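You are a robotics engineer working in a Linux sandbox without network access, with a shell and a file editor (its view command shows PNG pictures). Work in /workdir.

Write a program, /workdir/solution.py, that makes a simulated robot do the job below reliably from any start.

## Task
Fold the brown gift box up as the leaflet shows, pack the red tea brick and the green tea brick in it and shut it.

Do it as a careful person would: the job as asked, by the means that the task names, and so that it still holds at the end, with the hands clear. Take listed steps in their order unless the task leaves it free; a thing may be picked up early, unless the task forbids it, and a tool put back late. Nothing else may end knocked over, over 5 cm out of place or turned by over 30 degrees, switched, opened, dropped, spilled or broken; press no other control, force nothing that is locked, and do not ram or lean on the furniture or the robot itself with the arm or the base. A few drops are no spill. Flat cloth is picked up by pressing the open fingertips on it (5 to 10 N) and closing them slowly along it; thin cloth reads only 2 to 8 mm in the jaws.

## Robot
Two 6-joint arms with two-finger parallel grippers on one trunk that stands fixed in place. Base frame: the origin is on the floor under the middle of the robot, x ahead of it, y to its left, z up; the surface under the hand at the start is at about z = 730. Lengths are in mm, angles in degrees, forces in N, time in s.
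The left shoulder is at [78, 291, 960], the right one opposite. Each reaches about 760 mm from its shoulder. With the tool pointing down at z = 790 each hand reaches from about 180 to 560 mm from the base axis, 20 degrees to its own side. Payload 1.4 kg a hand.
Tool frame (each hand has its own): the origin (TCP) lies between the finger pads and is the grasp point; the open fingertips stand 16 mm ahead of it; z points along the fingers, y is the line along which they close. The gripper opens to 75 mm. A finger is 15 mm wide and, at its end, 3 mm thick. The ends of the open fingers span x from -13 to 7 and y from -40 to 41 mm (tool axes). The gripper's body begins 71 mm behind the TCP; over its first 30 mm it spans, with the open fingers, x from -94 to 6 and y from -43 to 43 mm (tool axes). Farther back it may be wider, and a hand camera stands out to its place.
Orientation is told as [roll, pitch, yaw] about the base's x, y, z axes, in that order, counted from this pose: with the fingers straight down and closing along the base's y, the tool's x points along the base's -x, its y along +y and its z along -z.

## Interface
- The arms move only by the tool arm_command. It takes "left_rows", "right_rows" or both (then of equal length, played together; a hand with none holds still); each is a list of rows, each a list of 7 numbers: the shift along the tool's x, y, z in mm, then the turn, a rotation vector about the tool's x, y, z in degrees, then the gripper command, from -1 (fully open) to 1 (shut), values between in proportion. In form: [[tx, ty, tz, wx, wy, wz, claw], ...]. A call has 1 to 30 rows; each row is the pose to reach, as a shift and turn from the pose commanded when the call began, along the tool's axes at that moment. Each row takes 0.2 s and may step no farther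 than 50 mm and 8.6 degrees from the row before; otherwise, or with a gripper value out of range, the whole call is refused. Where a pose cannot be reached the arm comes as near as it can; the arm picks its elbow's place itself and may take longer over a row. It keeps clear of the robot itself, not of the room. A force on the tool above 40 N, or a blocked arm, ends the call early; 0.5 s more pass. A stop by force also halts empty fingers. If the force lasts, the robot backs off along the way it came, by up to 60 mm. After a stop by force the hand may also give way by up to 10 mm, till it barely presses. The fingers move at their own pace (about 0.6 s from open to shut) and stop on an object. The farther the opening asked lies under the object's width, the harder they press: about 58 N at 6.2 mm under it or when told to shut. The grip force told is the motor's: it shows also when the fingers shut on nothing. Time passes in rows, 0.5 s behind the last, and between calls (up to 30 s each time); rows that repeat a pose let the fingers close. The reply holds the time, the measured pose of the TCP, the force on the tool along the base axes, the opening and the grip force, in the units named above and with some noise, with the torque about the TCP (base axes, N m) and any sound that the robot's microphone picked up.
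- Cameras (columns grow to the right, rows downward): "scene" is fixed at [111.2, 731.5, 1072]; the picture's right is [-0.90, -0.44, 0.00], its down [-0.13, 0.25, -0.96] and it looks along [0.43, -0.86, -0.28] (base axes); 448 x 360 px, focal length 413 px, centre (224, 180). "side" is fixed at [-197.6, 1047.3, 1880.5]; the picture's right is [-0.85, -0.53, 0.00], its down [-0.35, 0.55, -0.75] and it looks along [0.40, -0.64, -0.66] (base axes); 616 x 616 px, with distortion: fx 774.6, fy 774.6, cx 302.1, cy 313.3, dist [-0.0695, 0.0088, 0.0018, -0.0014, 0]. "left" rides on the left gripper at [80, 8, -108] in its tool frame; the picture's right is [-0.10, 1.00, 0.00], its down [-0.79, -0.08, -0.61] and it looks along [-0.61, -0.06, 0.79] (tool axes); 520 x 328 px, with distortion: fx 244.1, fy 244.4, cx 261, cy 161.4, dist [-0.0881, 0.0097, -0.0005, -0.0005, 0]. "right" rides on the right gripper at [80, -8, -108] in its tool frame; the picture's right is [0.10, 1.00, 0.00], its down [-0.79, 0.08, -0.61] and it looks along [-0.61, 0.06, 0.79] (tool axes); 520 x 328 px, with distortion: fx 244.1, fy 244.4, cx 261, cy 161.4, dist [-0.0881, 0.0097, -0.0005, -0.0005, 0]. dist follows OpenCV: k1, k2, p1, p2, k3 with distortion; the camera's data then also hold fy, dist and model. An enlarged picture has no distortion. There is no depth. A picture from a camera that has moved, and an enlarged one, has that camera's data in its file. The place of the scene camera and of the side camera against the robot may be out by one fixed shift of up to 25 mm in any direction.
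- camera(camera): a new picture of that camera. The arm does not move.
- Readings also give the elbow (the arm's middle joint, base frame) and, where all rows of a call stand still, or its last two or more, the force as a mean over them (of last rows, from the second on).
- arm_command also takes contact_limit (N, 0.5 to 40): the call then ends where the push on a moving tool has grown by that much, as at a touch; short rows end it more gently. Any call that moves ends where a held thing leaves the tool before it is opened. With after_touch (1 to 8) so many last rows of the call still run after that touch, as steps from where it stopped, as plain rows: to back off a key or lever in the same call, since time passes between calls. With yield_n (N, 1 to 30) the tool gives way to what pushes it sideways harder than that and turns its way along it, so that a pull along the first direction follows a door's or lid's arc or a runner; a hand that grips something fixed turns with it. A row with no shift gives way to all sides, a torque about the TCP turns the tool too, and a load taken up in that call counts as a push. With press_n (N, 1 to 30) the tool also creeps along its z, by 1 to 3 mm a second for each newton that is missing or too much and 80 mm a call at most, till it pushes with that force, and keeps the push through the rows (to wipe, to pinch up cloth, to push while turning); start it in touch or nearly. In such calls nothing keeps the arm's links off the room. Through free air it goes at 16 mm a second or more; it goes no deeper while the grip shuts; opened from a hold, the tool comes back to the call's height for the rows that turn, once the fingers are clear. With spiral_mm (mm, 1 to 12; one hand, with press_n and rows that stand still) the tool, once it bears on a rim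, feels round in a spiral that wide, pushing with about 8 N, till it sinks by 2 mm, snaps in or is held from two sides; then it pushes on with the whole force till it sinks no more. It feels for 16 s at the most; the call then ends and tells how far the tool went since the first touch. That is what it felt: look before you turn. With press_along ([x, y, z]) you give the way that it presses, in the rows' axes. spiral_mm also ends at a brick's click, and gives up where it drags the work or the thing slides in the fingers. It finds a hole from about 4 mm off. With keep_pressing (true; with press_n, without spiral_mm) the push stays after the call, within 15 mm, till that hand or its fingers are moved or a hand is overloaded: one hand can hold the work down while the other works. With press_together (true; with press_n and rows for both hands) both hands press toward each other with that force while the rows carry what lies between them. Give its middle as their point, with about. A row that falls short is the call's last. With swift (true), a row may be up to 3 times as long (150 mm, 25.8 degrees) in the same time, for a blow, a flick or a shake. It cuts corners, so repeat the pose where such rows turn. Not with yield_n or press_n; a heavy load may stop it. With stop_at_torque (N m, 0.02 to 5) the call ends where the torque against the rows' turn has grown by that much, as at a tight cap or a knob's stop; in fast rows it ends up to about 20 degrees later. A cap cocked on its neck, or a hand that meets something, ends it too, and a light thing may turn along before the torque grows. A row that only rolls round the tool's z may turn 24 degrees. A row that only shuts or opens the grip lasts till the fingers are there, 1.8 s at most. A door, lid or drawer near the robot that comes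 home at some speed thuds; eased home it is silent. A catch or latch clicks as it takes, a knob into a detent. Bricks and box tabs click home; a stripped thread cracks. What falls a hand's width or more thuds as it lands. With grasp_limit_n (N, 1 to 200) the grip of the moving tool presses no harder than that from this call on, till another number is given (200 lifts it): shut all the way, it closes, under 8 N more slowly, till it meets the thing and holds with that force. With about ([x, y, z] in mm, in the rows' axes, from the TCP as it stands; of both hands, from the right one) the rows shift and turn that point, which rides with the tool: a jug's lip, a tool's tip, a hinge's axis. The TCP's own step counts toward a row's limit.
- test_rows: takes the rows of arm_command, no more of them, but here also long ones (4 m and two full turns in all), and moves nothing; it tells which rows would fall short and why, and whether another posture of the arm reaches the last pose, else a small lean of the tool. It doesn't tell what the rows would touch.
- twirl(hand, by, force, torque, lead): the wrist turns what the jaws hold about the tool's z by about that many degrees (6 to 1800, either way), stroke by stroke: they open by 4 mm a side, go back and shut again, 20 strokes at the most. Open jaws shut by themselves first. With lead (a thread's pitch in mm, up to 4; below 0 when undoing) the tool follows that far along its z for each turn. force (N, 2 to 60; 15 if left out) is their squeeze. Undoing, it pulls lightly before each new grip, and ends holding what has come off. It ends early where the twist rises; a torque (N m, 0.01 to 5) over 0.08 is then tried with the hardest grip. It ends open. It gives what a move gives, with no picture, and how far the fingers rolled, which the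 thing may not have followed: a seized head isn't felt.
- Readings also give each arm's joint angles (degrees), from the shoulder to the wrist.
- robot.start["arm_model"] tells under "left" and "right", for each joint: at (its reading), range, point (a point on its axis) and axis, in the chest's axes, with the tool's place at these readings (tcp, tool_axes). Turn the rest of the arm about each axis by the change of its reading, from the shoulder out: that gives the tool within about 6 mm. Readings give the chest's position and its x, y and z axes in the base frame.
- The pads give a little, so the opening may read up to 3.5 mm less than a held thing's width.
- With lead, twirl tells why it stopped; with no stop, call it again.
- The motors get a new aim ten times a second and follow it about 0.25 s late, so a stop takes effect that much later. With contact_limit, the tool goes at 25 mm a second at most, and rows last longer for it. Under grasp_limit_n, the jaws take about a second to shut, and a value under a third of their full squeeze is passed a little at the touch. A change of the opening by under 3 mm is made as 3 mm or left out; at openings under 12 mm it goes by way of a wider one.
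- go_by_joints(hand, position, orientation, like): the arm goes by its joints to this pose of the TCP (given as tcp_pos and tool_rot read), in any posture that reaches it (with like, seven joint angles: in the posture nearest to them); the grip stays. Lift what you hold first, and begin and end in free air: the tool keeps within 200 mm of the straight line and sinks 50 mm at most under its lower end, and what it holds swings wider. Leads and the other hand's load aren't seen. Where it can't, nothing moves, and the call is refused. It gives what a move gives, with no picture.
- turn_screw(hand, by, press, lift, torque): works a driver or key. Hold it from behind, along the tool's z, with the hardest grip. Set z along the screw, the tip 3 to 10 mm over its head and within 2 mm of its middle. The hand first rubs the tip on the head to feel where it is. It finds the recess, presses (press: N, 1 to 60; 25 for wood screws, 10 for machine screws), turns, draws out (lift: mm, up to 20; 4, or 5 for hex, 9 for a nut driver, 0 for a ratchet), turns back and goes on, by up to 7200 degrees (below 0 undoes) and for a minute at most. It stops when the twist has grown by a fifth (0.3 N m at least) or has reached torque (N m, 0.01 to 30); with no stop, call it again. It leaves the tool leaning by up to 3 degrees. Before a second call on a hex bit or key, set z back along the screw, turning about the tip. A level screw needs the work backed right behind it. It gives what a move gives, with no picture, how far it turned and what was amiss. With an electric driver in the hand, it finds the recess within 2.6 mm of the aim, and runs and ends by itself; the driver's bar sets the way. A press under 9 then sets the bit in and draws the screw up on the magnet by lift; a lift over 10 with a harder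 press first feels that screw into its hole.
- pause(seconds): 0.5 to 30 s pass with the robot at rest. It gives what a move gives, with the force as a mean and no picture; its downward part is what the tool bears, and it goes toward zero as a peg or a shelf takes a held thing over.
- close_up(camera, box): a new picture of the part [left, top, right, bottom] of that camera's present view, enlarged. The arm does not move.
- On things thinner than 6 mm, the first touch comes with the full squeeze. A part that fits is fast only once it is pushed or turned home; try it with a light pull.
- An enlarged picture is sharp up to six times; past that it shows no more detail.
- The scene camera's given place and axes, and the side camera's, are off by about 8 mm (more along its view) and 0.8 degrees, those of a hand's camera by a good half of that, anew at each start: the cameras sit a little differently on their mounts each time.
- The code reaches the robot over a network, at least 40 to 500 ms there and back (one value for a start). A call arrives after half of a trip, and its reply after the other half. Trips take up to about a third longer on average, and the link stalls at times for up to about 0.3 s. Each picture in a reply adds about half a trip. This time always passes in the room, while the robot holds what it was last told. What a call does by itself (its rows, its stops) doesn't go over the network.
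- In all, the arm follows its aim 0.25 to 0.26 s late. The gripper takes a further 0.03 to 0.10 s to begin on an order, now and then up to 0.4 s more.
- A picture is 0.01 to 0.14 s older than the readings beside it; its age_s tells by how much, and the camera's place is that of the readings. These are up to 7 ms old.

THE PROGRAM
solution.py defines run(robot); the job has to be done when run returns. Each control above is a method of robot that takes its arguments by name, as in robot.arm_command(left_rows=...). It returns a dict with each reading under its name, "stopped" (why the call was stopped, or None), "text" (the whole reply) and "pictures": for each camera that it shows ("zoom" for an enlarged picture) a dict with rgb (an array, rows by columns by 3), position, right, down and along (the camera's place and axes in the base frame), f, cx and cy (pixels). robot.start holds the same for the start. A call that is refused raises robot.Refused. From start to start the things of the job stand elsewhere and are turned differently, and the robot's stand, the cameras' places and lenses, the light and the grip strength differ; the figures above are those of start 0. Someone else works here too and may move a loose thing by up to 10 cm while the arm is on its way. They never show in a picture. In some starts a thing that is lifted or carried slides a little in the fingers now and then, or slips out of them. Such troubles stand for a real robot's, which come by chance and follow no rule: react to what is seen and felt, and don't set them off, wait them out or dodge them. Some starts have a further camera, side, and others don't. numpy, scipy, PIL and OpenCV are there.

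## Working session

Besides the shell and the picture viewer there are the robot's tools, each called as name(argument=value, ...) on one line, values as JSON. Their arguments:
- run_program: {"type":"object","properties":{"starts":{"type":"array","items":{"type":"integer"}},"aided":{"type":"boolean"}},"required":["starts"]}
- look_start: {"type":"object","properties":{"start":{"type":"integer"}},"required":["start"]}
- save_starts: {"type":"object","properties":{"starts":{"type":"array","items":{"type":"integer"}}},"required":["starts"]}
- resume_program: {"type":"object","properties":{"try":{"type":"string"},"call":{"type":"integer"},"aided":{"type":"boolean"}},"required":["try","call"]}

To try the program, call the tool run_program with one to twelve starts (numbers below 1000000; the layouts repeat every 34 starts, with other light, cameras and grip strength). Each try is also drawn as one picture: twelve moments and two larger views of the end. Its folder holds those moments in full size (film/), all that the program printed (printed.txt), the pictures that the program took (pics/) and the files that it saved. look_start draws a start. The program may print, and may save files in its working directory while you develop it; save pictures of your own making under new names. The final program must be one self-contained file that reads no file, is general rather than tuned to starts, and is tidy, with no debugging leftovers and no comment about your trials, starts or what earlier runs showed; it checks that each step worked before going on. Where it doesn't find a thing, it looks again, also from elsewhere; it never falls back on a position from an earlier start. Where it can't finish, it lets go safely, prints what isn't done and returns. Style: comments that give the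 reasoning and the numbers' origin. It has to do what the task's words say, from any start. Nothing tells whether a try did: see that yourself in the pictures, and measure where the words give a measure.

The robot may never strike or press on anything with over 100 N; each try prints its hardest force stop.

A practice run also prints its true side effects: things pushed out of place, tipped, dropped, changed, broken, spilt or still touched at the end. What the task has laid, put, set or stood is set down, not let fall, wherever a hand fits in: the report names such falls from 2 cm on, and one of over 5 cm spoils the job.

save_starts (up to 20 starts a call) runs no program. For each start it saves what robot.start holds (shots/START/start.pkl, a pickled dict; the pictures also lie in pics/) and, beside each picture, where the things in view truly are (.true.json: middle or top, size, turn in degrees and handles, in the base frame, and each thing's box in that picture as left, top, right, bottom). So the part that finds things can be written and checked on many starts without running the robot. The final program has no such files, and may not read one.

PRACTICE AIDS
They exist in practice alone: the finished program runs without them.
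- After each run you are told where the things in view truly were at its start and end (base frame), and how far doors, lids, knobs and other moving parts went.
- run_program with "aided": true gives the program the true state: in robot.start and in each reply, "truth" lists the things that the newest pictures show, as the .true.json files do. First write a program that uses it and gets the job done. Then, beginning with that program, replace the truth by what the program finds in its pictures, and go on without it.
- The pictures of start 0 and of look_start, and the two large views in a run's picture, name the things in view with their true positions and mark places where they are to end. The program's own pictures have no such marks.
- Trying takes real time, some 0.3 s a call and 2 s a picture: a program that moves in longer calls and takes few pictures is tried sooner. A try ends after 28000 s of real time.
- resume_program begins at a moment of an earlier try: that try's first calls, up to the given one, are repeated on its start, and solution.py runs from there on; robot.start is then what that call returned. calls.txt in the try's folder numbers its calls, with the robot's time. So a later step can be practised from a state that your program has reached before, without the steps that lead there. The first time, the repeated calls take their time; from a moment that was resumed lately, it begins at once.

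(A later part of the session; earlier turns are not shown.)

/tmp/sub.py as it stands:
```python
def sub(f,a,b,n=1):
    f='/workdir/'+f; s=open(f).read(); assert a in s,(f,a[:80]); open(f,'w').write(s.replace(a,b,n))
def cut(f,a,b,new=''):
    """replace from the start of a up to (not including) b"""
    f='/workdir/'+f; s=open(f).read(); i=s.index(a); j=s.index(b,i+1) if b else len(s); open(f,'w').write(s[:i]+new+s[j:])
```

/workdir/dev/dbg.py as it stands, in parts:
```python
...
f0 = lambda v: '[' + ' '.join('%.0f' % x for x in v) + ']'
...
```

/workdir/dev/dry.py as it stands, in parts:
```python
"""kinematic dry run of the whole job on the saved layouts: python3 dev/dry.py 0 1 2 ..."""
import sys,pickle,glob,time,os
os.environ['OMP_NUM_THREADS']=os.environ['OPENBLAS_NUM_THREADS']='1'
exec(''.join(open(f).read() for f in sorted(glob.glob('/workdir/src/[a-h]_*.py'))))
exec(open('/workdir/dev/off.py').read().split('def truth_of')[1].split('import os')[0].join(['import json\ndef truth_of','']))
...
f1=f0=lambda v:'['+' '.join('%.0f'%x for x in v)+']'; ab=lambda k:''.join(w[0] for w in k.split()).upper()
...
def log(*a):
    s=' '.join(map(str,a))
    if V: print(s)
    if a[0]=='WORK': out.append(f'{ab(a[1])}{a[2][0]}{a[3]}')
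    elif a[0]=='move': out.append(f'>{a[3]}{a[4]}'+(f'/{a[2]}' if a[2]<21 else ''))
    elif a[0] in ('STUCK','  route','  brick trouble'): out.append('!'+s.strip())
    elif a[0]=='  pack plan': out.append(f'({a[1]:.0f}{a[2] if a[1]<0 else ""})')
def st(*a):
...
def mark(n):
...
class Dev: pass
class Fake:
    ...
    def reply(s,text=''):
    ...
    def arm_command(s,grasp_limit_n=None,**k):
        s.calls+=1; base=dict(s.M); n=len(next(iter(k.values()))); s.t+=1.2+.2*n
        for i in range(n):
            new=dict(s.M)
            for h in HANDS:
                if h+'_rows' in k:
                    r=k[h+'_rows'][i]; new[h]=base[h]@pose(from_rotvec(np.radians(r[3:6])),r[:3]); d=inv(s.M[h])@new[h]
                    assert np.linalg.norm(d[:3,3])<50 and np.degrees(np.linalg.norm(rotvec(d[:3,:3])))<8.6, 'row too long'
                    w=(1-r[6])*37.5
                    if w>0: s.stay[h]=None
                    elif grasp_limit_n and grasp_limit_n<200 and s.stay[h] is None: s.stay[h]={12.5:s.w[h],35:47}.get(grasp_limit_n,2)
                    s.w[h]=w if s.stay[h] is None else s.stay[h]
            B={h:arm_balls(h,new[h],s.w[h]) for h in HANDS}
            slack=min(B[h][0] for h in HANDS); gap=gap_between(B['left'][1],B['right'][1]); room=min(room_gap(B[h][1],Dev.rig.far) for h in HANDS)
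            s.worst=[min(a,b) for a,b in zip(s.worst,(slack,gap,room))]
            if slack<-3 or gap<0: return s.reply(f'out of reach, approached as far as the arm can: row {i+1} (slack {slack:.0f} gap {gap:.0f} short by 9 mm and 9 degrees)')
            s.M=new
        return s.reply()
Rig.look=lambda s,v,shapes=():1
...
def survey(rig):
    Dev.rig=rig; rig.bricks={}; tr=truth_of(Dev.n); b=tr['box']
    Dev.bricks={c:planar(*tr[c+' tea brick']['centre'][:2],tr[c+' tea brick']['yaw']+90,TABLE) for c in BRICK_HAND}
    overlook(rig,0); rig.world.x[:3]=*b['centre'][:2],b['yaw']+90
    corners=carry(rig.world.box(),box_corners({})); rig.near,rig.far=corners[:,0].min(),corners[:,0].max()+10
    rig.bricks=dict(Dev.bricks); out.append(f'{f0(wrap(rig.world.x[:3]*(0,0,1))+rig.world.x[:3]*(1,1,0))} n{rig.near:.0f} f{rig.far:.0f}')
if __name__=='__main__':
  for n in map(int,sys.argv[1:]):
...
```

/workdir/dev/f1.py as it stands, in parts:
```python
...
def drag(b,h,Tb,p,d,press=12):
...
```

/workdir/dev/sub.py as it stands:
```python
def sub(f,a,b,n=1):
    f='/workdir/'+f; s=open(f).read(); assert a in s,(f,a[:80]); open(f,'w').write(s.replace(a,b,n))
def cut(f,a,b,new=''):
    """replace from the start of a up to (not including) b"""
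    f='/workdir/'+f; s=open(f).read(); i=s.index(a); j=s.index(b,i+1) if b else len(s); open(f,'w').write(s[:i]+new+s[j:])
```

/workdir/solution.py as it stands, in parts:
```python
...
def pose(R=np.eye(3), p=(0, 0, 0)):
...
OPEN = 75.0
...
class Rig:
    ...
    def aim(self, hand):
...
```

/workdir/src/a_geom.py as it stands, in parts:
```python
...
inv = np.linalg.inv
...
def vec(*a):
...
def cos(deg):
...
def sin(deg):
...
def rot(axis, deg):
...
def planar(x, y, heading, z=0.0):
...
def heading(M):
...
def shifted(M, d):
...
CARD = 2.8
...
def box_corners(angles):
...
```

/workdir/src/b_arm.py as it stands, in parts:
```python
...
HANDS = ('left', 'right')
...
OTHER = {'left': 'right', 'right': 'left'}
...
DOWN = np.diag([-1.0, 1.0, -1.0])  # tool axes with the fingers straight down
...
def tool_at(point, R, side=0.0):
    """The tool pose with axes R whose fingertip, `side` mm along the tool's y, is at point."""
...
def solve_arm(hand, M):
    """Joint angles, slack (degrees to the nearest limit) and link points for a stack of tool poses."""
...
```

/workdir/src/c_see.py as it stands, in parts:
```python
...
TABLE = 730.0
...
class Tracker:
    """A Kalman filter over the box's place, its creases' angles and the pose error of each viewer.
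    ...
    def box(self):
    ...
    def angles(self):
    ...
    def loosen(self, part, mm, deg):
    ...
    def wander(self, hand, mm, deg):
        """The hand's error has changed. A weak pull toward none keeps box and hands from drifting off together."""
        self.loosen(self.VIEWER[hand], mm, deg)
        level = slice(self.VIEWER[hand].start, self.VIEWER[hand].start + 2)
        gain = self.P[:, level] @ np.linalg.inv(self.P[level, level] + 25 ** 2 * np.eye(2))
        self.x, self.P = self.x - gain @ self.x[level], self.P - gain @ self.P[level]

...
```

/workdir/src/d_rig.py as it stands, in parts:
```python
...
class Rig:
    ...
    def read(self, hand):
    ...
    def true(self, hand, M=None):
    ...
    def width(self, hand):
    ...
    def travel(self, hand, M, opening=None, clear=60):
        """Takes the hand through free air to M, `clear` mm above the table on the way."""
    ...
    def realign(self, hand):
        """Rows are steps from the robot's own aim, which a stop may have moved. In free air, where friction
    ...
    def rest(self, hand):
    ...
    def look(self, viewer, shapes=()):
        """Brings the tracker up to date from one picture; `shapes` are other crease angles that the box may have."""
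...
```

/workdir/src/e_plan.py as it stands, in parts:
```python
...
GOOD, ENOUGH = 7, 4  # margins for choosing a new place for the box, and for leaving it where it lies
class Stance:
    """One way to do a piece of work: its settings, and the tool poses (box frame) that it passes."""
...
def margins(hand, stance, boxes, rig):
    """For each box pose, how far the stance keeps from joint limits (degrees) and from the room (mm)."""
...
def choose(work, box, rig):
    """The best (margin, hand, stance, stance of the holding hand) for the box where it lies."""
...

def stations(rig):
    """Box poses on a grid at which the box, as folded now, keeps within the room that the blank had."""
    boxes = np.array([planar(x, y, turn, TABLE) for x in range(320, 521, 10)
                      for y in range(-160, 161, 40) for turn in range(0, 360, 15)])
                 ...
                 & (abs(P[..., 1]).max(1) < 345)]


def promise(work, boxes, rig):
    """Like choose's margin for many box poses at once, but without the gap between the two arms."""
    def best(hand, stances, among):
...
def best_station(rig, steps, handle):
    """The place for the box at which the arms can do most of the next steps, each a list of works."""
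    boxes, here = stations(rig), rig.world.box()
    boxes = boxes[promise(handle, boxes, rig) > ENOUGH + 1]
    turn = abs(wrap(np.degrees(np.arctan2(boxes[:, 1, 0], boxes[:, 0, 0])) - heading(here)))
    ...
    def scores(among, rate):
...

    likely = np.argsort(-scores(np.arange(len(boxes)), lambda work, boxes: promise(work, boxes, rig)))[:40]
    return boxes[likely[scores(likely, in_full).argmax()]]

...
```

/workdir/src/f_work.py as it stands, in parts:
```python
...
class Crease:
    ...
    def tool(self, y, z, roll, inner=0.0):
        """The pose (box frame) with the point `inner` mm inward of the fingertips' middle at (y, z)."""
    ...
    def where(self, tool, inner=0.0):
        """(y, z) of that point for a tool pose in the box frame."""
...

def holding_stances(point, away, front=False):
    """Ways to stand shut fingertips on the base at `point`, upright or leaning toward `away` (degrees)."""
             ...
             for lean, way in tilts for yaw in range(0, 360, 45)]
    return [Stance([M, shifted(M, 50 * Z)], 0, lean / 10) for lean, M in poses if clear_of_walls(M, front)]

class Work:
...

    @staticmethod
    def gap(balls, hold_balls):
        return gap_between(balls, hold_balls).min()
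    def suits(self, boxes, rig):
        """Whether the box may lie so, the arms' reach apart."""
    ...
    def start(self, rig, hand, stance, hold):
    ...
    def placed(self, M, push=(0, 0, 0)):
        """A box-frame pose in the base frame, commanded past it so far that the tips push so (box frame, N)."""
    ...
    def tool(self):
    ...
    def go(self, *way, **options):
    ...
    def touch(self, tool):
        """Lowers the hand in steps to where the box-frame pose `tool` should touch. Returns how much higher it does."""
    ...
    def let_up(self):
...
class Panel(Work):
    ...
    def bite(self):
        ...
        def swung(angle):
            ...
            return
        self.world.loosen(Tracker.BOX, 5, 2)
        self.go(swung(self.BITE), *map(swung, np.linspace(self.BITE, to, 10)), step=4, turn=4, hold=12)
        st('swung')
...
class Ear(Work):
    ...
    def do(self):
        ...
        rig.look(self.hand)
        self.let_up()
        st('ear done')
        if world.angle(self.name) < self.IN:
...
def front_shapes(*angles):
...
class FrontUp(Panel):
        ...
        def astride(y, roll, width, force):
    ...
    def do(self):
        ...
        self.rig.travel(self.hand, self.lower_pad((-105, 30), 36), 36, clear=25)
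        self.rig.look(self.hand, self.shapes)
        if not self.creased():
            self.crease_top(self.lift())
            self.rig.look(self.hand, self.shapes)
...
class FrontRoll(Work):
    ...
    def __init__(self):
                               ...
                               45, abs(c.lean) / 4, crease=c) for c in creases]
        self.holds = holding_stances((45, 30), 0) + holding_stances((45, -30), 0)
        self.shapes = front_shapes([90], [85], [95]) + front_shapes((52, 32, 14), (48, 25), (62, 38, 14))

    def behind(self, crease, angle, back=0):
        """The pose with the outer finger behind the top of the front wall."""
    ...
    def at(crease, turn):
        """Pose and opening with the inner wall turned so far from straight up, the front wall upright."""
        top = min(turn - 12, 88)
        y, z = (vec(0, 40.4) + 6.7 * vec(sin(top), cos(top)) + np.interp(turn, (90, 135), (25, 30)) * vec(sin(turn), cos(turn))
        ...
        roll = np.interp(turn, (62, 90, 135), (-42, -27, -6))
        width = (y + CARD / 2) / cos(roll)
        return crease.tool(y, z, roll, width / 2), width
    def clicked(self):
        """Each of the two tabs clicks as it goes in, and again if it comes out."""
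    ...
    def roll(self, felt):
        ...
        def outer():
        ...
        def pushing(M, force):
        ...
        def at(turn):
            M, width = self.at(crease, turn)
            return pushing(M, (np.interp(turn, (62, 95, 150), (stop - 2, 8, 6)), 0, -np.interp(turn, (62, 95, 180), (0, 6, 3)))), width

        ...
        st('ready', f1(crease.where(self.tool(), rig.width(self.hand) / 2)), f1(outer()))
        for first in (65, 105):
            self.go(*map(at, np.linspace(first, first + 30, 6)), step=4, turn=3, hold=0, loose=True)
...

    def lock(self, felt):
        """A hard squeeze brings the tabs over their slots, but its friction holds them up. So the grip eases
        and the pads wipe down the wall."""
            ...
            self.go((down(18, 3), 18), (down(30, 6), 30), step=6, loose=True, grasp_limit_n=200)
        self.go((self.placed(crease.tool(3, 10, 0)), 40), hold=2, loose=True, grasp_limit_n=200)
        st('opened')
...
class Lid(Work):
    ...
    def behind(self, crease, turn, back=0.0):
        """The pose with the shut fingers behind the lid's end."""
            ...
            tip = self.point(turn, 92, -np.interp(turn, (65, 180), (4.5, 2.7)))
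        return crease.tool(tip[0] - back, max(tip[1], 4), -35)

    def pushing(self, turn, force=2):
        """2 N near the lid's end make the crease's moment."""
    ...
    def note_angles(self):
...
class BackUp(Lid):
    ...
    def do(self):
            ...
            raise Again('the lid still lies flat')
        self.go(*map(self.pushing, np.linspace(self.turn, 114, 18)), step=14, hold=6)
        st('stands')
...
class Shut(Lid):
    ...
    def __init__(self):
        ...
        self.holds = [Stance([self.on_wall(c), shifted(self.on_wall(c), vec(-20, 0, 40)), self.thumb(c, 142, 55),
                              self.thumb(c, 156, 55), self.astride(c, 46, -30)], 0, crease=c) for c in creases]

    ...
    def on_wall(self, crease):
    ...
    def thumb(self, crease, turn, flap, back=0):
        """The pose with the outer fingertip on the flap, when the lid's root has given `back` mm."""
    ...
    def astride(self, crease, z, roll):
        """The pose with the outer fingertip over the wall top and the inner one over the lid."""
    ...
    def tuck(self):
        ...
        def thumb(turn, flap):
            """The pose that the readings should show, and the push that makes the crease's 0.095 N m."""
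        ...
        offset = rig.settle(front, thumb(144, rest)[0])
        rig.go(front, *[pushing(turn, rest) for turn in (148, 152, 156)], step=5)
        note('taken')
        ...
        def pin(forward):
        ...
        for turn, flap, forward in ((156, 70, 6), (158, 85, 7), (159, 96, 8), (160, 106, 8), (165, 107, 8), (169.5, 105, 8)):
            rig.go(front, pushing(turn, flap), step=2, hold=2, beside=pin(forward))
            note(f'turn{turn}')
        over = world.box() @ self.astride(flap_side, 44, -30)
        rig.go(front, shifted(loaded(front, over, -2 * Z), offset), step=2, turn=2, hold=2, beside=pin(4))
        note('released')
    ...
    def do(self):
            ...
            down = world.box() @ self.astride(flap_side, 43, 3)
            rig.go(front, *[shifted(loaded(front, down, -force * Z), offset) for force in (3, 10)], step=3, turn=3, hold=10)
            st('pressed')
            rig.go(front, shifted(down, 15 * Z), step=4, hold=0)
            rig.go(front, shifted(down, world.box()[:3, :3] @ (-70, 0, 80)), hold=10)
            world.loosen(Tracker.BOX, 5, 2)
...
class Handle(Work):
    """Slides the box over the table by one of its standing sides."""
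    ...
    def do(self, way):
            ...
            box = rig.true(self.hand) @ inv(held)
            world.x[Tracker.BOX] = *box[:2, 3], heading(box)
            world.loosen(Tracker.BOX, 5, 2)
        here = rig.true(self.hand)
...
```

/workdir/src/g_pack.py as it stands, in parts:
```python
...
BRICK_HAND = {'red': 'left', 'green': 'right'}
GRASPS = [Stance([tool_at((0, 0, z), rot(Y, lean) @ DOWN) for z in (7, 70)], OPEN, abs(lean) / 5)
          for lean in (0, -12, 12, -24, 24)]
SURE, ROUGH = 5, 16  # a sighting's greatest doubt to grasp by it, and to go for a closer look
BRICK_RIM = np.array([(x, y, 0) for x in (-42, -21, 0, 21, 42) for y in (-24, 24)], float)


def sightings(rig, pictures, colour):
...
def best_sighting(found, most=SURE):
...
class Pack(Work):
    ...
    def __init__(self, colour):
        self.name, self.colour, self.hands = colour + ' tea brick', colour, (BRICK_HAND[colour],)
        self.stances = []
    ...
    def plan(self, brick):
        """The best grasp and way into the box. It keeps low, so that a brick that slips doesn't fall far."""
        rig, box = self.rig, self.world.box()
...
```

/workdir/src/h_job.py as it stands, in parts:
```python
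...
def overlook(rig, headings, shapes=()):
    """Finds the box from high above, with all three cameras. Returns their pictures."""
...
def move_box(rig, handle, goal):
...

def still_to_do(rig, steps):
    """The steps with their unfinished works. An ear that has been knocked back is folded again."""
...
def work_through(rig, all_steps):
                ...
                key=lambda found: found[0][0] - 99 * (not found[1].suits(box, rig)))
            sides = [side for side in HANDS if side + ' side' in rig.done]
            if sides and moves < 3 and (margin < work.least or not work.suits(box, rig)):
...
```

```bash
cd /workdir; grep -n "inv" src/a_geom.py | head -3; cat > /tmp/e2.py <<'EOF'
exec(open('/workdir/dev/sub.py').read())
sub('src/c_see.py','np.linalg.inv(self.P[level','inv(self.P[level')
F='src/f_work.py'
sub(F,'''def holding_stances(point, away, front=False):''','''def holding_stances(point, away, front=False, cost=0):''')
sub(F,'0, lean / 10) for lean, M in poses','0, cost + lean / 10) for lean, M in poses')
# --- tabs
sub(F,'''        self.holds = holding_stances((45, 30), 0) + holding_stances((45, -30), 0)
        self.shapes = front_shapes([90]''','''        # The nearer the other hand stands, the less the box tips.
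        self.holds = sum((holding_stances((x, y), 0, cost=(x - 25) / 10) for x in (25, 45) for y in (30, -30)), [])
        self.shapes = front_shapes([90]''')
cut(F,'''        top = min(turn - 12, 88)''','''        width = (y + CARD / 2) / cos(roll)''','''        top, reach = min(turn - 12, 88), np.interp(turn, (90, 120, 147), (25, 31, 37))
        y, z = (vec(0, 40.4) + 6.7 * vec(sin(top), cos(top)) + reach * vec(sin(turn), cos(turn))
                + CARD / 2 * vec(-cos(turn), sin(turn)))
        roll = np.interp(turn, (62, 90, 135, 147), (-42, -27, -6, 0))
''')
sub(F,'''            return pushing(M, (np.interp(turn, (62, 95, 150), (stop - 2, 8, 6)), 0, -np.interp(turn, (62, 95, 180), (0, 6, 3)))), width''',
'''            inward, down = (np.interp(turn, (62, 95, 147), force) for force in ((stop - 2, 7, 5), (0, 8, 9)))
            return pushing(M, (inward, 0, -down)), width''')
cut(F,'''        for first in (65, 105):''','''    def lock(self, felt):''','''        self.go(*map(at, np.linspace(65, 147, 14)), step=4, turn=3, hold=1, loose=True)
        st('turn147', f1(crease.where(self.tool(), rig.width(self.hand) / 2)), f1(outer()))

''')
cut(F,'''        """A hard squeeze brings''','''        self.go((self.placed(crease.tool(3, 10, 0)), 40), hold=2''','''        """A squeeze brings the tabs over their slots, and the pads wipe them down. A hard one holds them up
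        by its friction, so the force differs from try to try. The jaws take a limit only as they shut."""
        crease = self.stance.crease

        def down(width, above, force=0):
            return self.placed(shifted(crease.tool(-1.4, CARD + above, 0, -width / 2), felt), (5, 0, -force))

        self.go((down(30, 3, 4), 30), step=3, loose=True)
        st('down')
        for limit in (16, 22, 13):
            self.go(down(30, 8), (down(26, 8), 0), down(9, 8), step=2.5, hold=4, loose=True, grasp_limit_n=limit)
            st('squeezed', f1(crease.where(self.tool())))
            self.go(*[down(9, 0, 25)] * 5, down(9, 0, 6), step=2.5, loose=True)
            st('wiped', f1(crease.where(self.tool())))
            if self.clicked():
                break
            self.go((down(18, 3), 18), (down(30, 6), 30), step=6, loose=True, grasp_limit_n=200)
''')
# --- box loosening
sub(F,'''        self.world.loosen(Tracker.BOX, 5, 2)
        self.go(swung(self.BITE)''','''        self.world.loosen(Tracker.BOX, 10, 3)
        self.go(swung(self.BITE)''')
sub(F,'''            world.x[Tracker.BOX] = *box[:2, 3], heading(box)
            world.loosen(Tracker.BOX, 5, 2)''','''            world.x[Tracker.BOX] = *box[:2, 3], heading(box)
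            world.loosen(Tracker.BOX, 10, 3)''')
# --- lid
sub(F,'''        return crease.tool(tip[0] - back, max(tip[1], 4), -35)''','''        return crease.tool(tip[0] - back, max(tip[1], 5), -35)''')
sub(F,'''        self.rig.look(self.hand, self.shapes)
        self.note_angles()
        self.go(self.placed(self.behind(self.stance.crease, self.turn, 25)), step=12)''','''        self.rig.look(self.hand, [shape for shape in self.shapes if shape['back wall'] < 60])
        self.note_angles()
        self.go(*[self.placed(self.behind(self.stance.crease, self.turn, back)) for back in (25, 0)], step=8, hold=0)''')
sub(F,'''        self.go(*map(self.pushing, np.linspace(self.turn, 114, 18)), step=14, hold=6)''','''        self.go(*map(self.pushing, self.turn + (114 - self.turn) * np.linspace(0, 1, 20) ** 1.3), step=14, hold=6)''')
sub(F,'''                              self.thumb(c, 156, 55), self.astride(c, 46, -30)], 0, crease=c) for c in creases]''',
'''                              self.thumb(c, 156, 55), self.astride(c, 46, -30), *self.round_flap(c)], 0, crease=c)
                      for c in creases]''')
sub(F,'''    @staticmethod
    def on_ridge(''','''    def round_flap(self, crease):
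        """The way up from the wall top, clear of the flap of the leaning lid."""
        return [shifted(self.on_wall(crease), vec(x, 0, z)) for x, z in ((-45, 20), (-45, 85))]

    @staticmethod
    def on_ridge(''')
sub(F,'''        self.let_up()
        rig.go(front, (shifted(thumb(140, rest)[0], 10 * Z), self.WIDTH))''','''        rig.go(front, world.box() @ shifted(self.on_wall(flap_side), 6 * Z), step=6, hold=0)
        rig.go(front, *(world.box() @ self.round_flap(flap_side)), (shifted(thumb(140, rest)[0], 10 * Z), self.WIDTH), step=20)''')
sub(F,'''(148, 152, 156)], step=5)''','''(148, 152, 156)], step=5, loose=True)''')
sub(F,'''step=2, hold=2, beside=pin(forward))''','''step=2, hold=2, beside=pin(forward), loose=True)''')
sub(F,'''step=2, turn=2, hold=2, beside=pin(4))''','''step=2, turn=2, hold=2, beside=pin(4), loose=True)''')
sub(F,'''for force in (3, 10)], step=3, turn=3, hold=10)''','''for force in (3, 10)], step=3, turn=3, hold=10, loose=True)''')
sub(F,'''rig.go(front, shifted(down, 15 * Z), step=4, hold=0)''','''rig.go(front, shifted(down, 15 * Z), step=4, hold=0, loose=True)''')
open('/workdir/'+F,'a').write('''

class Drag(Work):
    """Draws the box over the table with the open fingertips pressed on its base, where no side can be gripped."""
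    name, WIDTH = 'drawing the box nearer', 50

    def __init__(self):
        poses = [(lean, tool_at((20, 0, CARD), rot(Z, yaw) @ rot(Y, lean) @ DOWN))
                 for yaw in range(0, 360, 30) for lean in (0, -15, 15, -28)]
        self.stances = [Stance([M, shifted(M, 55 * Z)], self.WIDTH, abs(lean) / 10) for lean, M in poses]

    def do(self, goal):
        rig, world = self.rig, self.world
        down, above = self.stance.poses
        rig.travel(self.hand, self.placed(above), self.WIDTH)
        rig.look(self.hand)
        down, before = shifted(down, self.touch(down) * Z), world.box()
        pressing, shift = self.placed(down, -10 * Z), goal[:3, 3] - before[:3, 3]
        self.go(pressing, step=3)
        try:
            self.go(shifted(pressing, shift), step=6, hold=2)
        finally:
            world.x[:2] += (rig.true(self.hand) - before @ down)[:2, 3]
            world.loosen(Tracker.BOX, 15, 5)
        st('dragged', f0(shift))
        self.go(shifted(rig.aim(self.hand), 15 * Z), self.placed(above), step=10)
        rig.look(self.hand)
''')
# --- planning the drag
cut('src/e_plan.py','def stations(rig):','def promise(','''def within_room(rig, boxes):
    """The box poses at which the box, as folded now, keeps within the room that the blank had."""
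    P = box_corners(rig.world.angles()) @ np.swapaxes(boxes[:, :3, :3], 1, 2) + boxes[:, None, :3, 3]
    return boxes[(P[..., 0].max(1) < rig.far - 12) & (P[..., 0].min(1) > rig.near - 70) & (boxes[:, 0, 3] > rig.near + 50)
                 & (abs(P[..., 1]).max(1) < 345)]


''')
sub('src/e_plan.py','''    boxes, here = stations(rig), rig.world.box()
''','''    grid = itertools.product(range(320, 521, 10), range(-160, 161, 40), range(0, 360, 15))
    boxes, here = within_room(rig, np.array([planar(*place, TABLE) for place in grid])), rig.world.box()
''')
sub('src/h_job.py','''def still_to_do(''','''def drag_box(rig, drag, work):
    """Draws the box, unturned, to the nearest place where `work` is well in reach."""
    here, steps = rig.world.box(), range(-120, 121, 20)
    goals = within_room(rig, np.array([shifted(here, vec(x, y, 0)) for x in steps for y in steps]))
    if len(goals):
        goal = goals[np.argmax(np.minimum(promise(work, goals, rig), 12) - np.linalg.norm((goals - here)[:, :2, 3], axis=1) / 25)]
        grips = list(itertools.product(HANDS, drag.stances))
        found = [margins(*grip, np.array([here, goal]), rig)[0].min() for grip in grips]
        log('drag', f0(goal[:2, 3]), round(max(found)))
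        if max(found) > 0 and np.linalg.norm(goal - here) > 10:
            hand, stance = grips[np.argmax(found)]
            rig.rest(OTHER[hand])
            drag.start(rig, hand, stance, None)
            drag.do(goal)


def still_to_do(''')
cut('src/h_job.py','''            sides = [side for side in HANDS''','''            log('WORK\'''','''            handle = Handle([side for side in HANDS if side + ' side' in rig.done])
            if moves < 3 and (margin < work.least or not work.suits(box, rig)):
                moves += 1
                if handle.stances and choose(handle, box, rig)[0] > ENOUGH:
                    work = handle
                    move_box(rig, handle, best_station(rig, steps, handle))
                elif margin < 2 and not rig.done & {colour + ' tea brick' for colour in BRICK_HAND}:
                    wanted, work = handle if handle.stances else work, Drag()
                    drag_box(rig, work, wanted)
                mark('moved')
                continue
''')
# --- bricks
G='src/g_pack.py'
sub(G,'SURE, ROUGH = 5, 16','SURE, ROUGH = 6, 16')
sub(G,'''        seen, rig.bricks[colour] = best_sighting(found), best_sighting(found, ROUGH if attempt % 2 == 0 else SURE)''',
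'''        seen = best_sighting(found, SURE + attempt / 2)
        rig.bricks[colour] = best_sighting(found, ROUGH if attempt % 2 == 0 else SURE)''')
sub(G,'(65, 110), (49, 14))','(75, 135), (62, 14))')
sub(G,'''It keeps low, so that a brick that slips doesn't fall far."""''','''It keeps low, but clears the 42 mm walls by what the arm may sag."""''')
sub(G,'''          for lean in (0, -12, 12, -24, 24)]
''','''          for lean in (0, -12, 12, -24, 24)]
# The soft pads also bear a slight sideways lean, which gains 30 mm of reach.
GRASPS += [Stance([tool_at((0, 0, z), rot(X, side) @ rot(Y, lean) @ DOWN) for z in (9, 70)], OPEN, 5 + abs(lean) / 5)
           for lean in (0, -12, 12, -24, 24) for side in (-9, 9)]
''')
sub('dev/dry.py',"    overlook(rig,0); rig.world.x[:3]=","""    if os.environ.get('E'):
        g=np.random.default_rng(Dev.n+int(os.environ['E']))
        for h in HANDS: rig.world.x[Tracker.VIEWER[h]][3:]=g.normal(0,3,3)
    overlook(rig,0); rig.world.x[:3]=""")
sub('dev/dry.py',"    elif a[0] in ('STUCK'","    elif a[0]=='drag': out.append(f'DRAG{a[1]}{a[2]}')\n    elif a[0] in ('STUCK'")
EOF
python3 /tmp/e2.py; (E=100 python3 dev/dry.py 0 2 6 8 15 > /tmp/d1 2>&1 & E=100 python3 dev/dry.py 10 17 21 12 14 > /tmp/d2 2>&1; wait); cat /tmp/d1 /tmp/d2 | cut -c1-420
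```

```text
13:inv = np.linalg.inv
0 [387 59 -1] n233 f657 RWTRBLl15 RWTGBLr15 LSl15 >[450 160]-75 RSl8 LFEl13 RFEl11 IWl15 FWl12 Tl12 >[450 160]-135 RBEl12 >[470 0]105 LBEr10 LFl12 LLWl7 >[350 160]-60/10 >[350 160]-60 RLWl10 BWr10 RTBl13 (6) >[350 40]75 GTBr13 (4) Ll12 {s20 g4 r35} T1298 c412 cpu21
2 [390 7 -18] n224 f665 RWTRBLl15 RWTGBLr15 LSl15 >[440 120]-120 RSl11 RFEl15 LFEl11 IWl15 FWl10 Tl12 RBEl12 >[520 0]135 LBEr12 LFl12 RLWl10 LLWl7 BWl12 >[350 40]165 RTBl15 (6) GTBr15 (5) >[380 40]105 Ll15 {s18 g16 r22} T1265 c401 cpu23
6 [438 -6 7] n279 f713 RWTRBLl15 RWTGBLr15 RSr12 LSl10 >[400 0]105 LFEr15 RFEr13 IWr15 FWr13 Tr12 LBEr12 >[520 0]-120 RBEl12 RLWr14 LFr12 >[340 80]60 LLWl13 BWl12 GTBr13 (4) >[350 80]-75 RTBl13 (5) Lr12 {s27 g15 r21} T1292 c408 cpu21
8 [395 29 9] n235 f670 RWTRBLl15 RWTGBLr15 LSl15 RSr12 >[390 40]-90 LFEl13 RFEl12 IWl15 FWl14 Tl12 RBEl12 >[520 0]120 LBEr12 LFl13 LLWl12 >[480 40]-105/12 >[480 40]-105 RLWr12 BWr12 RTBl13 (6) >[440 0]105 GTBr12 (6) Ll15 T1274 c409 cpu19
15 [494 40 21] n327 f768 RWTRBLl15 RWTGBLr15 DRAG[454 0]12 RSr12 >[450 -80]60 LSr12 RFEr13 >[430 -160]105 LFEr15 IWr15 FWr12 Tr12 LBEr12 !route left -2 RBEr10 >[520 -80]-120/17 >[520 -80]-120 RLWr13 LFr12 >[510 40]-135 LLWr10 BWr11 >[460 0]-15/19 >[460 0]-15 GTBr13 (5) RTBl12 (5) >[460 0]-90/17 >[460 0]-90 Lr15 !lid as the arm can: row 6 (slack -3 gap 95 short by 9 mm and 9 degrees) {s-4 g8 r79} Lr14 !lid as the arm 
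10 [351 97 -33] n184 f611 RWTRBLl15 RWTGBLr15 LSl15 RSl4 >[350 80]-90 LFEl13 RFEl12 IWl15 FWl12 Tl12 RBEl12 >[470 -40]105/17 >[470 -40]105 LBEr12 LFl12 LLWl7 >[360 160]-60/11 >[360 160]-60 RLWl10 BWr10 RTBl13 (6) >[350 80]75 GTBr12 (4) Ll12 {s12 g12 r34} T1298 c416 cpu23
17 [390 -24 14] n226 f666 RWTRBLl15 RWTGBLr15 RSr13 >[390 40]-135/11 >[390 40]-135 LSr10 RFEl15 LFEl9 IWl15 >[390 0]-105 FWl12 Tl12 RBEl12 >[480 -40]105/20 >[480 -40]105 LBEr12 LFl12 LLWl12 >[440 -80]120 RLWl10 BWl10 GTBr15 (6) >[390 -40]-105 RTBl13 (4) Lr15 {s19 g3 r50} T1320 c418 cpu34
21 [396 -9 3] n240 f668 RWTRBLl15 RWTGBLr15 RSr15 LSl10 >[400 0]105 LFEr15 RFEr13 IWr15 FWr12 Tr12 LBEr12 >[520 0]-135 RBEl12 LFr12 LLWr10 RLWr7 BWr8 >[380 0]180 GTBr15 (6) RTBl13 (6) >[380 0]105 Ll15 {s29 g12 r44} T1249 c400 cpu26
Stopped: right back ear: as the arm can: row 1 (slack 2 gap -31 short by 9 mm and 9 degrees). Not done: right back ear, left lid wing, right lid wing, lid flap, back wall, red tea brick, green tea brick, lid
12 [451 1 13] n288 f727 RWTRBLl15 RWTGBLr15 RSr10 >[460 -40]60 LSr10 RFEr7 >[430 -40]105 LFEr15 IWr15 FWr12 Tr12 !tabs as the arm can: row 21 (slack 22 gap -2 short by 9 mm and 9 degrees) {s5 g-2 r72} Tr12 LBEr12 !route left -5 {s19 g3 r72} >[390 40]105 >[390 40]105 >[390 40]105 RBEl0 !right back ear as the arm can: row 3 (slack 1 gap -5 short by 9 mm and 9 degrees) !route right -40 !right back ear as the arm can: ro
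14 [387 -16 -9] n227 f662 RWTRBLl15 RWTGBLr15 LSl10 RSr10 >[390 0]-105 LFEl13 RFEl12 IWl15 FWl12 Tl12 RBEl12 >[480 0]105/20 >[480 0]105 LBEr12 LFl12 LLWl9 >[350 -80]-60 RLWr13 BWr12 RTBl13 (4) >[350 -80]75 GTBr13 (5) Ll12 {s22 g10 r17} T1297 c413 cpu19
```

```bash
cd /workdir; cat > /tmp/dbgdry.py <<'EOF'
import sys,os,traceback
sys.argv=[sys.argv[0]]+sys.argv[1:]
src=open('/workdir/dev/dry.py').read().replace("if slack<-3 or gap<0: return","if slack<-3 or gap<0:\n                import traceback; print('  at',[(f.name,f.lineno) for f in traceback.extract_stack()[3:-3]], [round(float(B[h][0])) for h in HANDS], np.round(solve_arm('left',new['left'])[0]),np.round(solve_arm('right',new['right'])[0]))\n            if slack<-3 or gap<0: return")
src=src.replace("if __name__=='__main__':","if 1:")
exec(src)
EOF
cat src/[a-h]_*.py > /tmp/all.py; (E=100 python3 /tmp/dbgdry.py 15 > /tmp/d1 2>&1 & E=100 python3 /tmp/dbgdry.py 12 > /tmp/d2 2>&1; wait); head -3 /tmp/d1 | cut -c1-300; head -4 /tmp/d2 | cut -c1-300; python3 -c "
import numpy as np
for n in (15,12):
    g=np.random.default_rng(n+100); print(g.normal(0,3,3).round(1),g.normal(0,3,3).round(1))"
```

```text
  at [('work_through', 2198), ('do', 1809)] [-3, 30] [28. 80. 14. 91. 87. 30.] [21. 40. 83. 58. 87. 72.]
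  at [('work_through', 2171), ('back_off', 894)] [-4, 17] [28. 80. 14. 92. 87. 30.] [21. 37. 73. 71. 87. 72.]
  at [('work_through', 2198), ('do', 1804), ('travel', 866)] [-3, 32] [25. 75. 19. 91. 87. 28.] [-26.   9. 113.  56.  88.  14.]
  at [('work_through', 2198), ('do', 1573), ('roll', 1540), ('go', 1106)] [26, 22] [30. 61. 78. 43. 71. 92.] [ 28.  63.  62.  57.  93. -20.]
  at [('work_through', 2198), ('do', 1350), ('go', 1106)] [51, 1] [ 25.  44.  94.  37.  92. -34.] [ 72.  79.  37.  66.  82. 117.]
  at [('work_through', 2172), ('overlook', 68), ('travel', 866)] [9, 2] [27.  5. 95. 79. 95. 13.] [ 73.  69.  33.  76.  82. 116.]
  at [('work_through', 2171), ('back_off', 894)] [9, 2] [27.  5. 95. 79. 95. 13.] [ 74.  71.  29.  80.  82. 116.]
[ 3.1 -5.9 -2.2] [ 2.8  0.  -2.7]
[-4.   2.8 -1.7] [ 0.6 -2.8  6.7]
```

```bash
cd /workdir; cat > /tmp/e3.py <<'EOF'
exec(open('/workdir/dev/sub.py').read())
F='src/f_work.py'
sub(F,'''self.astride(c, 46, -30), *self.round_flap(c)], 0, crease=c)''','''self.astride(c, 46, -30), *self.round_flap(c),
                              self.astride(c, 43, 3), self.astride(c, 75, 3), c.tool(-60, 115, -15)], 0, crease=c)''')
sub(F,'''rig.go(front, shifted(down, world.box()[:3, :3] @ (-70, 0, 80)), hold=10)''','''rig.go(front, world.box() @ flap_side.tool(-60, 115, -15), hold=10)''')
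sub('src/e_plan.py','''    likely = np.argsort(-scores(np.arange(len(boxes)), lambda work, boxes: promise(work, boxes, rig)))[:40]
    return boxes[likely[scores(likely, in_full).argmax()]]''','''    likely, found = np.argsort(-scores(np.arange(len(boxes)), lambda work, boxes: promise(work, boxes, rig)))[:240], []
    while len(found) < len(likely) and max(found, default=0) < 4 * GOOD:
        found += list(scores(likely[len(found):len(found) + 40], in_full))
    return boxes[likely[np.argmax(found)]]''')
EOF
python3 /tmp/e3.py; cat dev/mk.sh; bash dev/mk.sh 8; cat >> solution.py <<'EOF'

def work_through(rig, steps):
    for w in steps[0]:
        w.start(rig, w.hands[0], None, None); w.do(); mark(w.name)
    drag = Drag()
    for shift in (vec(-50, -40, 0), vec(20, 60, 0)):
        here = rig.world.box(); goal = shifted(here, shift)
        grips = list(itertools.product(HANDS, drag.stances))
        found = [margins(*grip, np.array([here, goal]), rig)[0].min() for grip in grips]
        hand, stance = grips[np.argmax(found)]
        rig.rest(OTHER[hand]); drag.start(rig, hand, stance, None); st('before', max(found))
        try: drag.do(goal)
        except Again as e: log('again', e)
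        st('after')
    for k in range(3):
        rig.command[hand] = shifted(rig.command[hand], (vec(0, 0, 9), vec(6, -5, 0), vec(0, 0, -8))[k]) @ pose(rot(X, 2 * (k == 1)))
        st('pre'); rig.realign(hand); log(repr(rig.reply['text'][:200]))
        rig.go(hand, shifted(rig.aim(hand), 10 * Z)); rig.realign(hand)
EOF
(E=100 python3 dev/dry.py 15 1 3 > /tmp/d1 2>&1 & E=100 python3 dev/dry.py 12 4 > /tmp/d2 2>&1; wait); cat /tmp/d1 /tmp/d2 | cut -c1-420
```

```text
# usage: mk.sh MINUTES  (wall-clock limit of the next run, from now)
cd /workdir; echo $(( $(date +%s) + 60 * ${1:-45} )) > dev/wall.txt; cat src/[a-h]_*.py dev/dbg.py > solution.py; python3 -m py_compile solution.py
15 [494 40 21] n327 f768 RWTRBLl15 RWTGBLr15 DRAG[454 0]12 RSr12 >[450 -80]60 LSr12 RFEr13 >[430 -160]105 LFEr15 IWr15 FWr12 Tr12 LBEr12 !route left -2 RBEr10 >[520 -80]-120/17 >[520 -80]-120 RLWr13 LFr12 >[510 40]-135 LLWr10 BWr11 >[460 0]-15/19 >[460 0]-15 GTBr13 (5) RTBl12 (5) >[400 0]-75 Lr15 {s12 g8 r79} T1357 c433 cpu23
1 [438 -6 16] n273 f714 RWTRBLl15 {s0 g212 r83} RWTGBLr15 RSr12 >[450 -80]60 LSr12 RFEr13 >[430 0]105 LFEr15 IWr12 FWr12 Tr12 {s12 g11 r83} LBEr12 >[460 0]-150/9 >[460 0]-150 RBEl12 LLWr15 >[330 -80]-60 LFr10 RLWr8 BWr9 RTBl13 (4) >[350 -80]75 GTBr13 (5) Ll12 {s10 g11 r28} T1291 c413 cpu28
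3 [438 7 0] n285 f707 RWTRBLl15 RWTGBLr15 RSr12 LSl10 >[410 0]105 LFEr15 RFEr13 IWr15 FWr14 Tr12 LBEr12 >[520 40]-120 RBEl12 RLWr14 LFr11 >[350 -160]60/12 >[350 -160]60 LLWr11 BWl10 GTBr13 (6) >[350 -80]-75 RTBl13 (4) Lr12 {s13 g19 r32} T1311 c413 cpu17
12 [451 1 13] n288 f727 RWTRBLl15 RWTGBLr15 RSr10 >[460 -40]60 LSr10 RFEr7 >[430 -40]105 LFEr15 IWr15 FWr12 Tr12 !tabs as the arm can: row 21 (slack 22 gap -2 short by 9 mm and 9 degrees) {s5 g-2 r72} Tr12 LBEr12 !route left -5 {s19 g3 r72} >[480 -40]-150/9 >[480 -40]-150 RBEl12 LLWr15 >[350 160]-60 RLWl10 LFr10 BWr10 RTBl13 (6) >[350 80]75 GTBr13 (4) Ll12 {s17 g3 r40} T1355 c432 cpu33
4 [446 37 1] n292 f716 RWTRBLl15 RWTGBLr15 LSl12 >[440 160]-75 RSl9 LFEl13 RFEl10 IWl15 FWl12 Tl12 RBEl9 >[480 0]105/17 >[480 0]105 LBEr12 LFl14 LLWl12 >[420 -40]120 RLWl10 BWl8 GTBr15 (6) >[400 -40]-105 RTBl12 (4) Lr15 {s16 g12 r60} T1267 c406 cpu18
```

run_program(starts=[49,40], aided=true)

```text
start 49: the program ran to its end; ended at 101 s after 59 calls; force stops 0; side effects: none; picture: runs/050_start49/film.png
truly, at the start (base frame, mm): brown gift box middle [494.0, 40.0, 731.0], turned -69.0 degrees; red tea brick middle [506.0, 301.0, 741.0], turned -108.0 degrees; brown gift box inside top [495.0, 40.0, 733.0], turned -69.0 degrees; green tea brick middle [558.0, -124.0, 741.0], turned 39.0 degrees
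truly, at the end (base frame, mm): brown gift box middle [473.0, 65.0, 731.0], turned -70.0 degrees; red tea brick middle [399.0, 429.0, 741.0], turned -69.0 degrees; brown gift box inside top [475.0, 66.0, 733.0], turned -70.0 degrees; green tea brick middle [398.0, -434.0, 741.0], turned 69.0 degrees; brown gift box left front ear middle [356.0, 130.0, 732.0], turned to 0.2 degrees (shut 90.0, open 0.0); brown gift box left side middle [438.0, 160.0, 732.0], turned to 0.2 degrees (shut 90.0, open 0.0); brown gift box left back ear middle [519.0, 189.0, 732.0], turned to 0.3 degrees (shut 90.0, open 0.0); brown gift box right front ear middle [426.0, -60.0, 732.0], turned to 0.0 degrees (shut 90.0, open 0.0); brown gift box left lid wing middle [601.0, 209.0, 732.0], turned to 0.0 degrees (shut 90.0, open 0.0); brown gift box front wall middle [392.0, 36.0, 732.0], turned to 0.1 degrees (shut 90.0, open 0.0); brown gift box wall top middle [371.0, 28.0, 732.0], turned to -0.0 degrees (shut 90.0, open 0.0); brown gift box inner wall middle [349.0, 20.0, 732.0], turned to -0.0 degrees (shut 90.0, open 0.0)
truly, parts that move: brown gift box left front ear turns from 90 (shut) to 0 (open) degrees: -0 at the start, -0 to 0.2 on the way, 0.2 at the end; brown gift box left side turns from 90 (shut) to 0 (open) degrees: 0 at the start, 0 to 0.2 on the way, 0.2 at the end; brown gift box inner wall turns from 90 (shut) to 0 (open) degrees: 0 at the start, 0 to 0 on the way, -0 at the end; brown gift box wall top turns from 90 (shut) to 0 (open) degrees: -0 at the start, -0 to -0 on the way, -0 at the end; brown gift box front wall turns from 90 (shut) to 0 (open) degrees: -0 at the start, -0 to 0.2 on the way, 0.1 at the end; brown gift box left back ear turns from 90 (shut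) to 0 (open) degrees: 0 at the start, 0 to 0.3 on the way, 0.3 at the end; brown gift box back wall turns from 90 (shut) to 0 (open) degrees: -0 at the start, -0 to 0.1 on the way, 0 at the end; brown gift box right front ear turns from 90 (shut) to 0 (open) degrees: -0 at the start, -0 to -0 on the way, 0 at the end

start 40: the program ran to its end; ended at 100 s after 56 calls; force stops 0; side effects: none; picture: runs/050_start40/film.png
truly, at the start (base frame, mm): brown gift box middle [438.0, -6.0, 731.0], turned -83.0 degrees; red tea brick middle [466.0, 278.0, 741.0], turned 69.0 degrees; brown gift box inside top [440.0, -5.0, 733.0], turned -83.0 degrees; green tea brick middle [524.0, -189.0, 741.0], turned 30.0 degrees; brown gift box left front ear middle [340.0, 84.0, 731.0], turned to -0.0 degrees (shut 90.0, open 0.0); brown gift box left side middle [427.0, 95.0, 731.0], turned to 0.0 degrees (shut 90.0, open 0.0); brown gift box front wall middle [353.0, -16.0, 731.0], turned to -0.0 degrees (shut 90.0, open 0.0); brown gift box left back ear middle [512.0, 104.0, 731.0], turned to 0.0 degrees (shut 90.0, open 0.0); brown gift box wall top middle [330.0, -18.0, 731.0], turned to -0.0 degrees (shut 90.0, open 0.0); brown gift box inner wall middle [308.0, -21.0, 731.0], turned to 0.0 degrees (shut 90.0, open 0.0); brown gift box back wall middle [524.0, 4.0, 731.0], turned to -0.0 degrees (shut 90.0, open 0.0); brown gift box left lid wing middle [596.0, 105.0, 731.0], turned to 0.0 degrees (shut 90.0, open 0.0); brown gift box right front ear middle [363.0, -116.0, 731.0], turned to -0.0 degrees (shut 90.0, open 0.0); brown gift box right side middle [450.0, -106.0, 731.0], turned to 0.0 degrees (shut 90.0, open 0.0); brown gift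 box lid middle [605.0, 14.0, 731.0], turned to 0.0 degrees (shut 90.0, open 0.0); brown gift box right back ear middle [535.0, -96.0, 731.0], turned to 0.0 degrees (shut 90.0, open 0.0)
truly, at the end (base frame, mm): brown gift box middle [416.0, 16.0, 731.0], turned -83.0 degrees; red tea brick middle [401.0, 434.0, 741.0], turned 110.0 degrees; brown gift box inside top [417.0, 16.0, 733.0], turned -83.0 degrees; green tea brick middle [395.0, -435.0, 741.0], turned 69.0 degrees; brown gift box left front ear middle [316.0, 105.0, 732.0], turned to 0.0 degrees (shut 90.0, open 0.0); brown gift box left side middle [403.0, 116.0, 732.0], turned to 0.2 degrees (shut 90.0, open 0.0); brown gift box right front ear middle [341.0, -95.0, 732.0], turned to 0.0 degrees (shut 90.0, open 0.0); brown gift box left back ear middle [488.0, 126.0, 732.0], turned to 0.2 degrees (shut 90.0, open 0.0); brown gift box right side middle [428.0, -85.0, 732.0], turned to 0.3 degrees (shut 90.0, open 0.0); brown gift box left lid wing middle [573.0, 127.0, 732.0], turned to 0.1 degrees (shut 90.0, open 0.0)
truly, parts that move: brown gift box left front ear turns from 90 (shut) to 0 (open) degrees: -0 at the start, -0 to -0 on the way, 0 at the end; brown gift box left side turns from 90 (shut) to 0 (open) degrees: 0 at the start, 0 to 0.2 on the way, 0.2 at the end; brown gift box front wall turns from 90 (shut) to 0 (open) degrees: -0 at the start, -0 to 0.2 on the way, 0.2 at the end; brown gift box left back ear turns from 90 (shut) to 0 (open) degrees: 0 at the start, 0 to 0.2 on the way, 0.2 at the end; brown gift box wall top turns from 90 (shut) to 0 (open) degrees: -0 at the start, -0 to -0 on the way, -0 at the end; brown gift box inner wall turns from 90 (shut) to 0 (open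) degrees: 0 at the start, 0 to 0 on the way, -0 at the end; brown gift box back wall turns from 90 (shut) to 0 (open) degrees: -0 at the start, -0 to 0.2 on the way, 0 at the end; brown gift box left lid wing turns from 90 (shut) to 0 (open) degrees: 0 at the start, 0 to 0.1 on the way, 0.1 at the end
```

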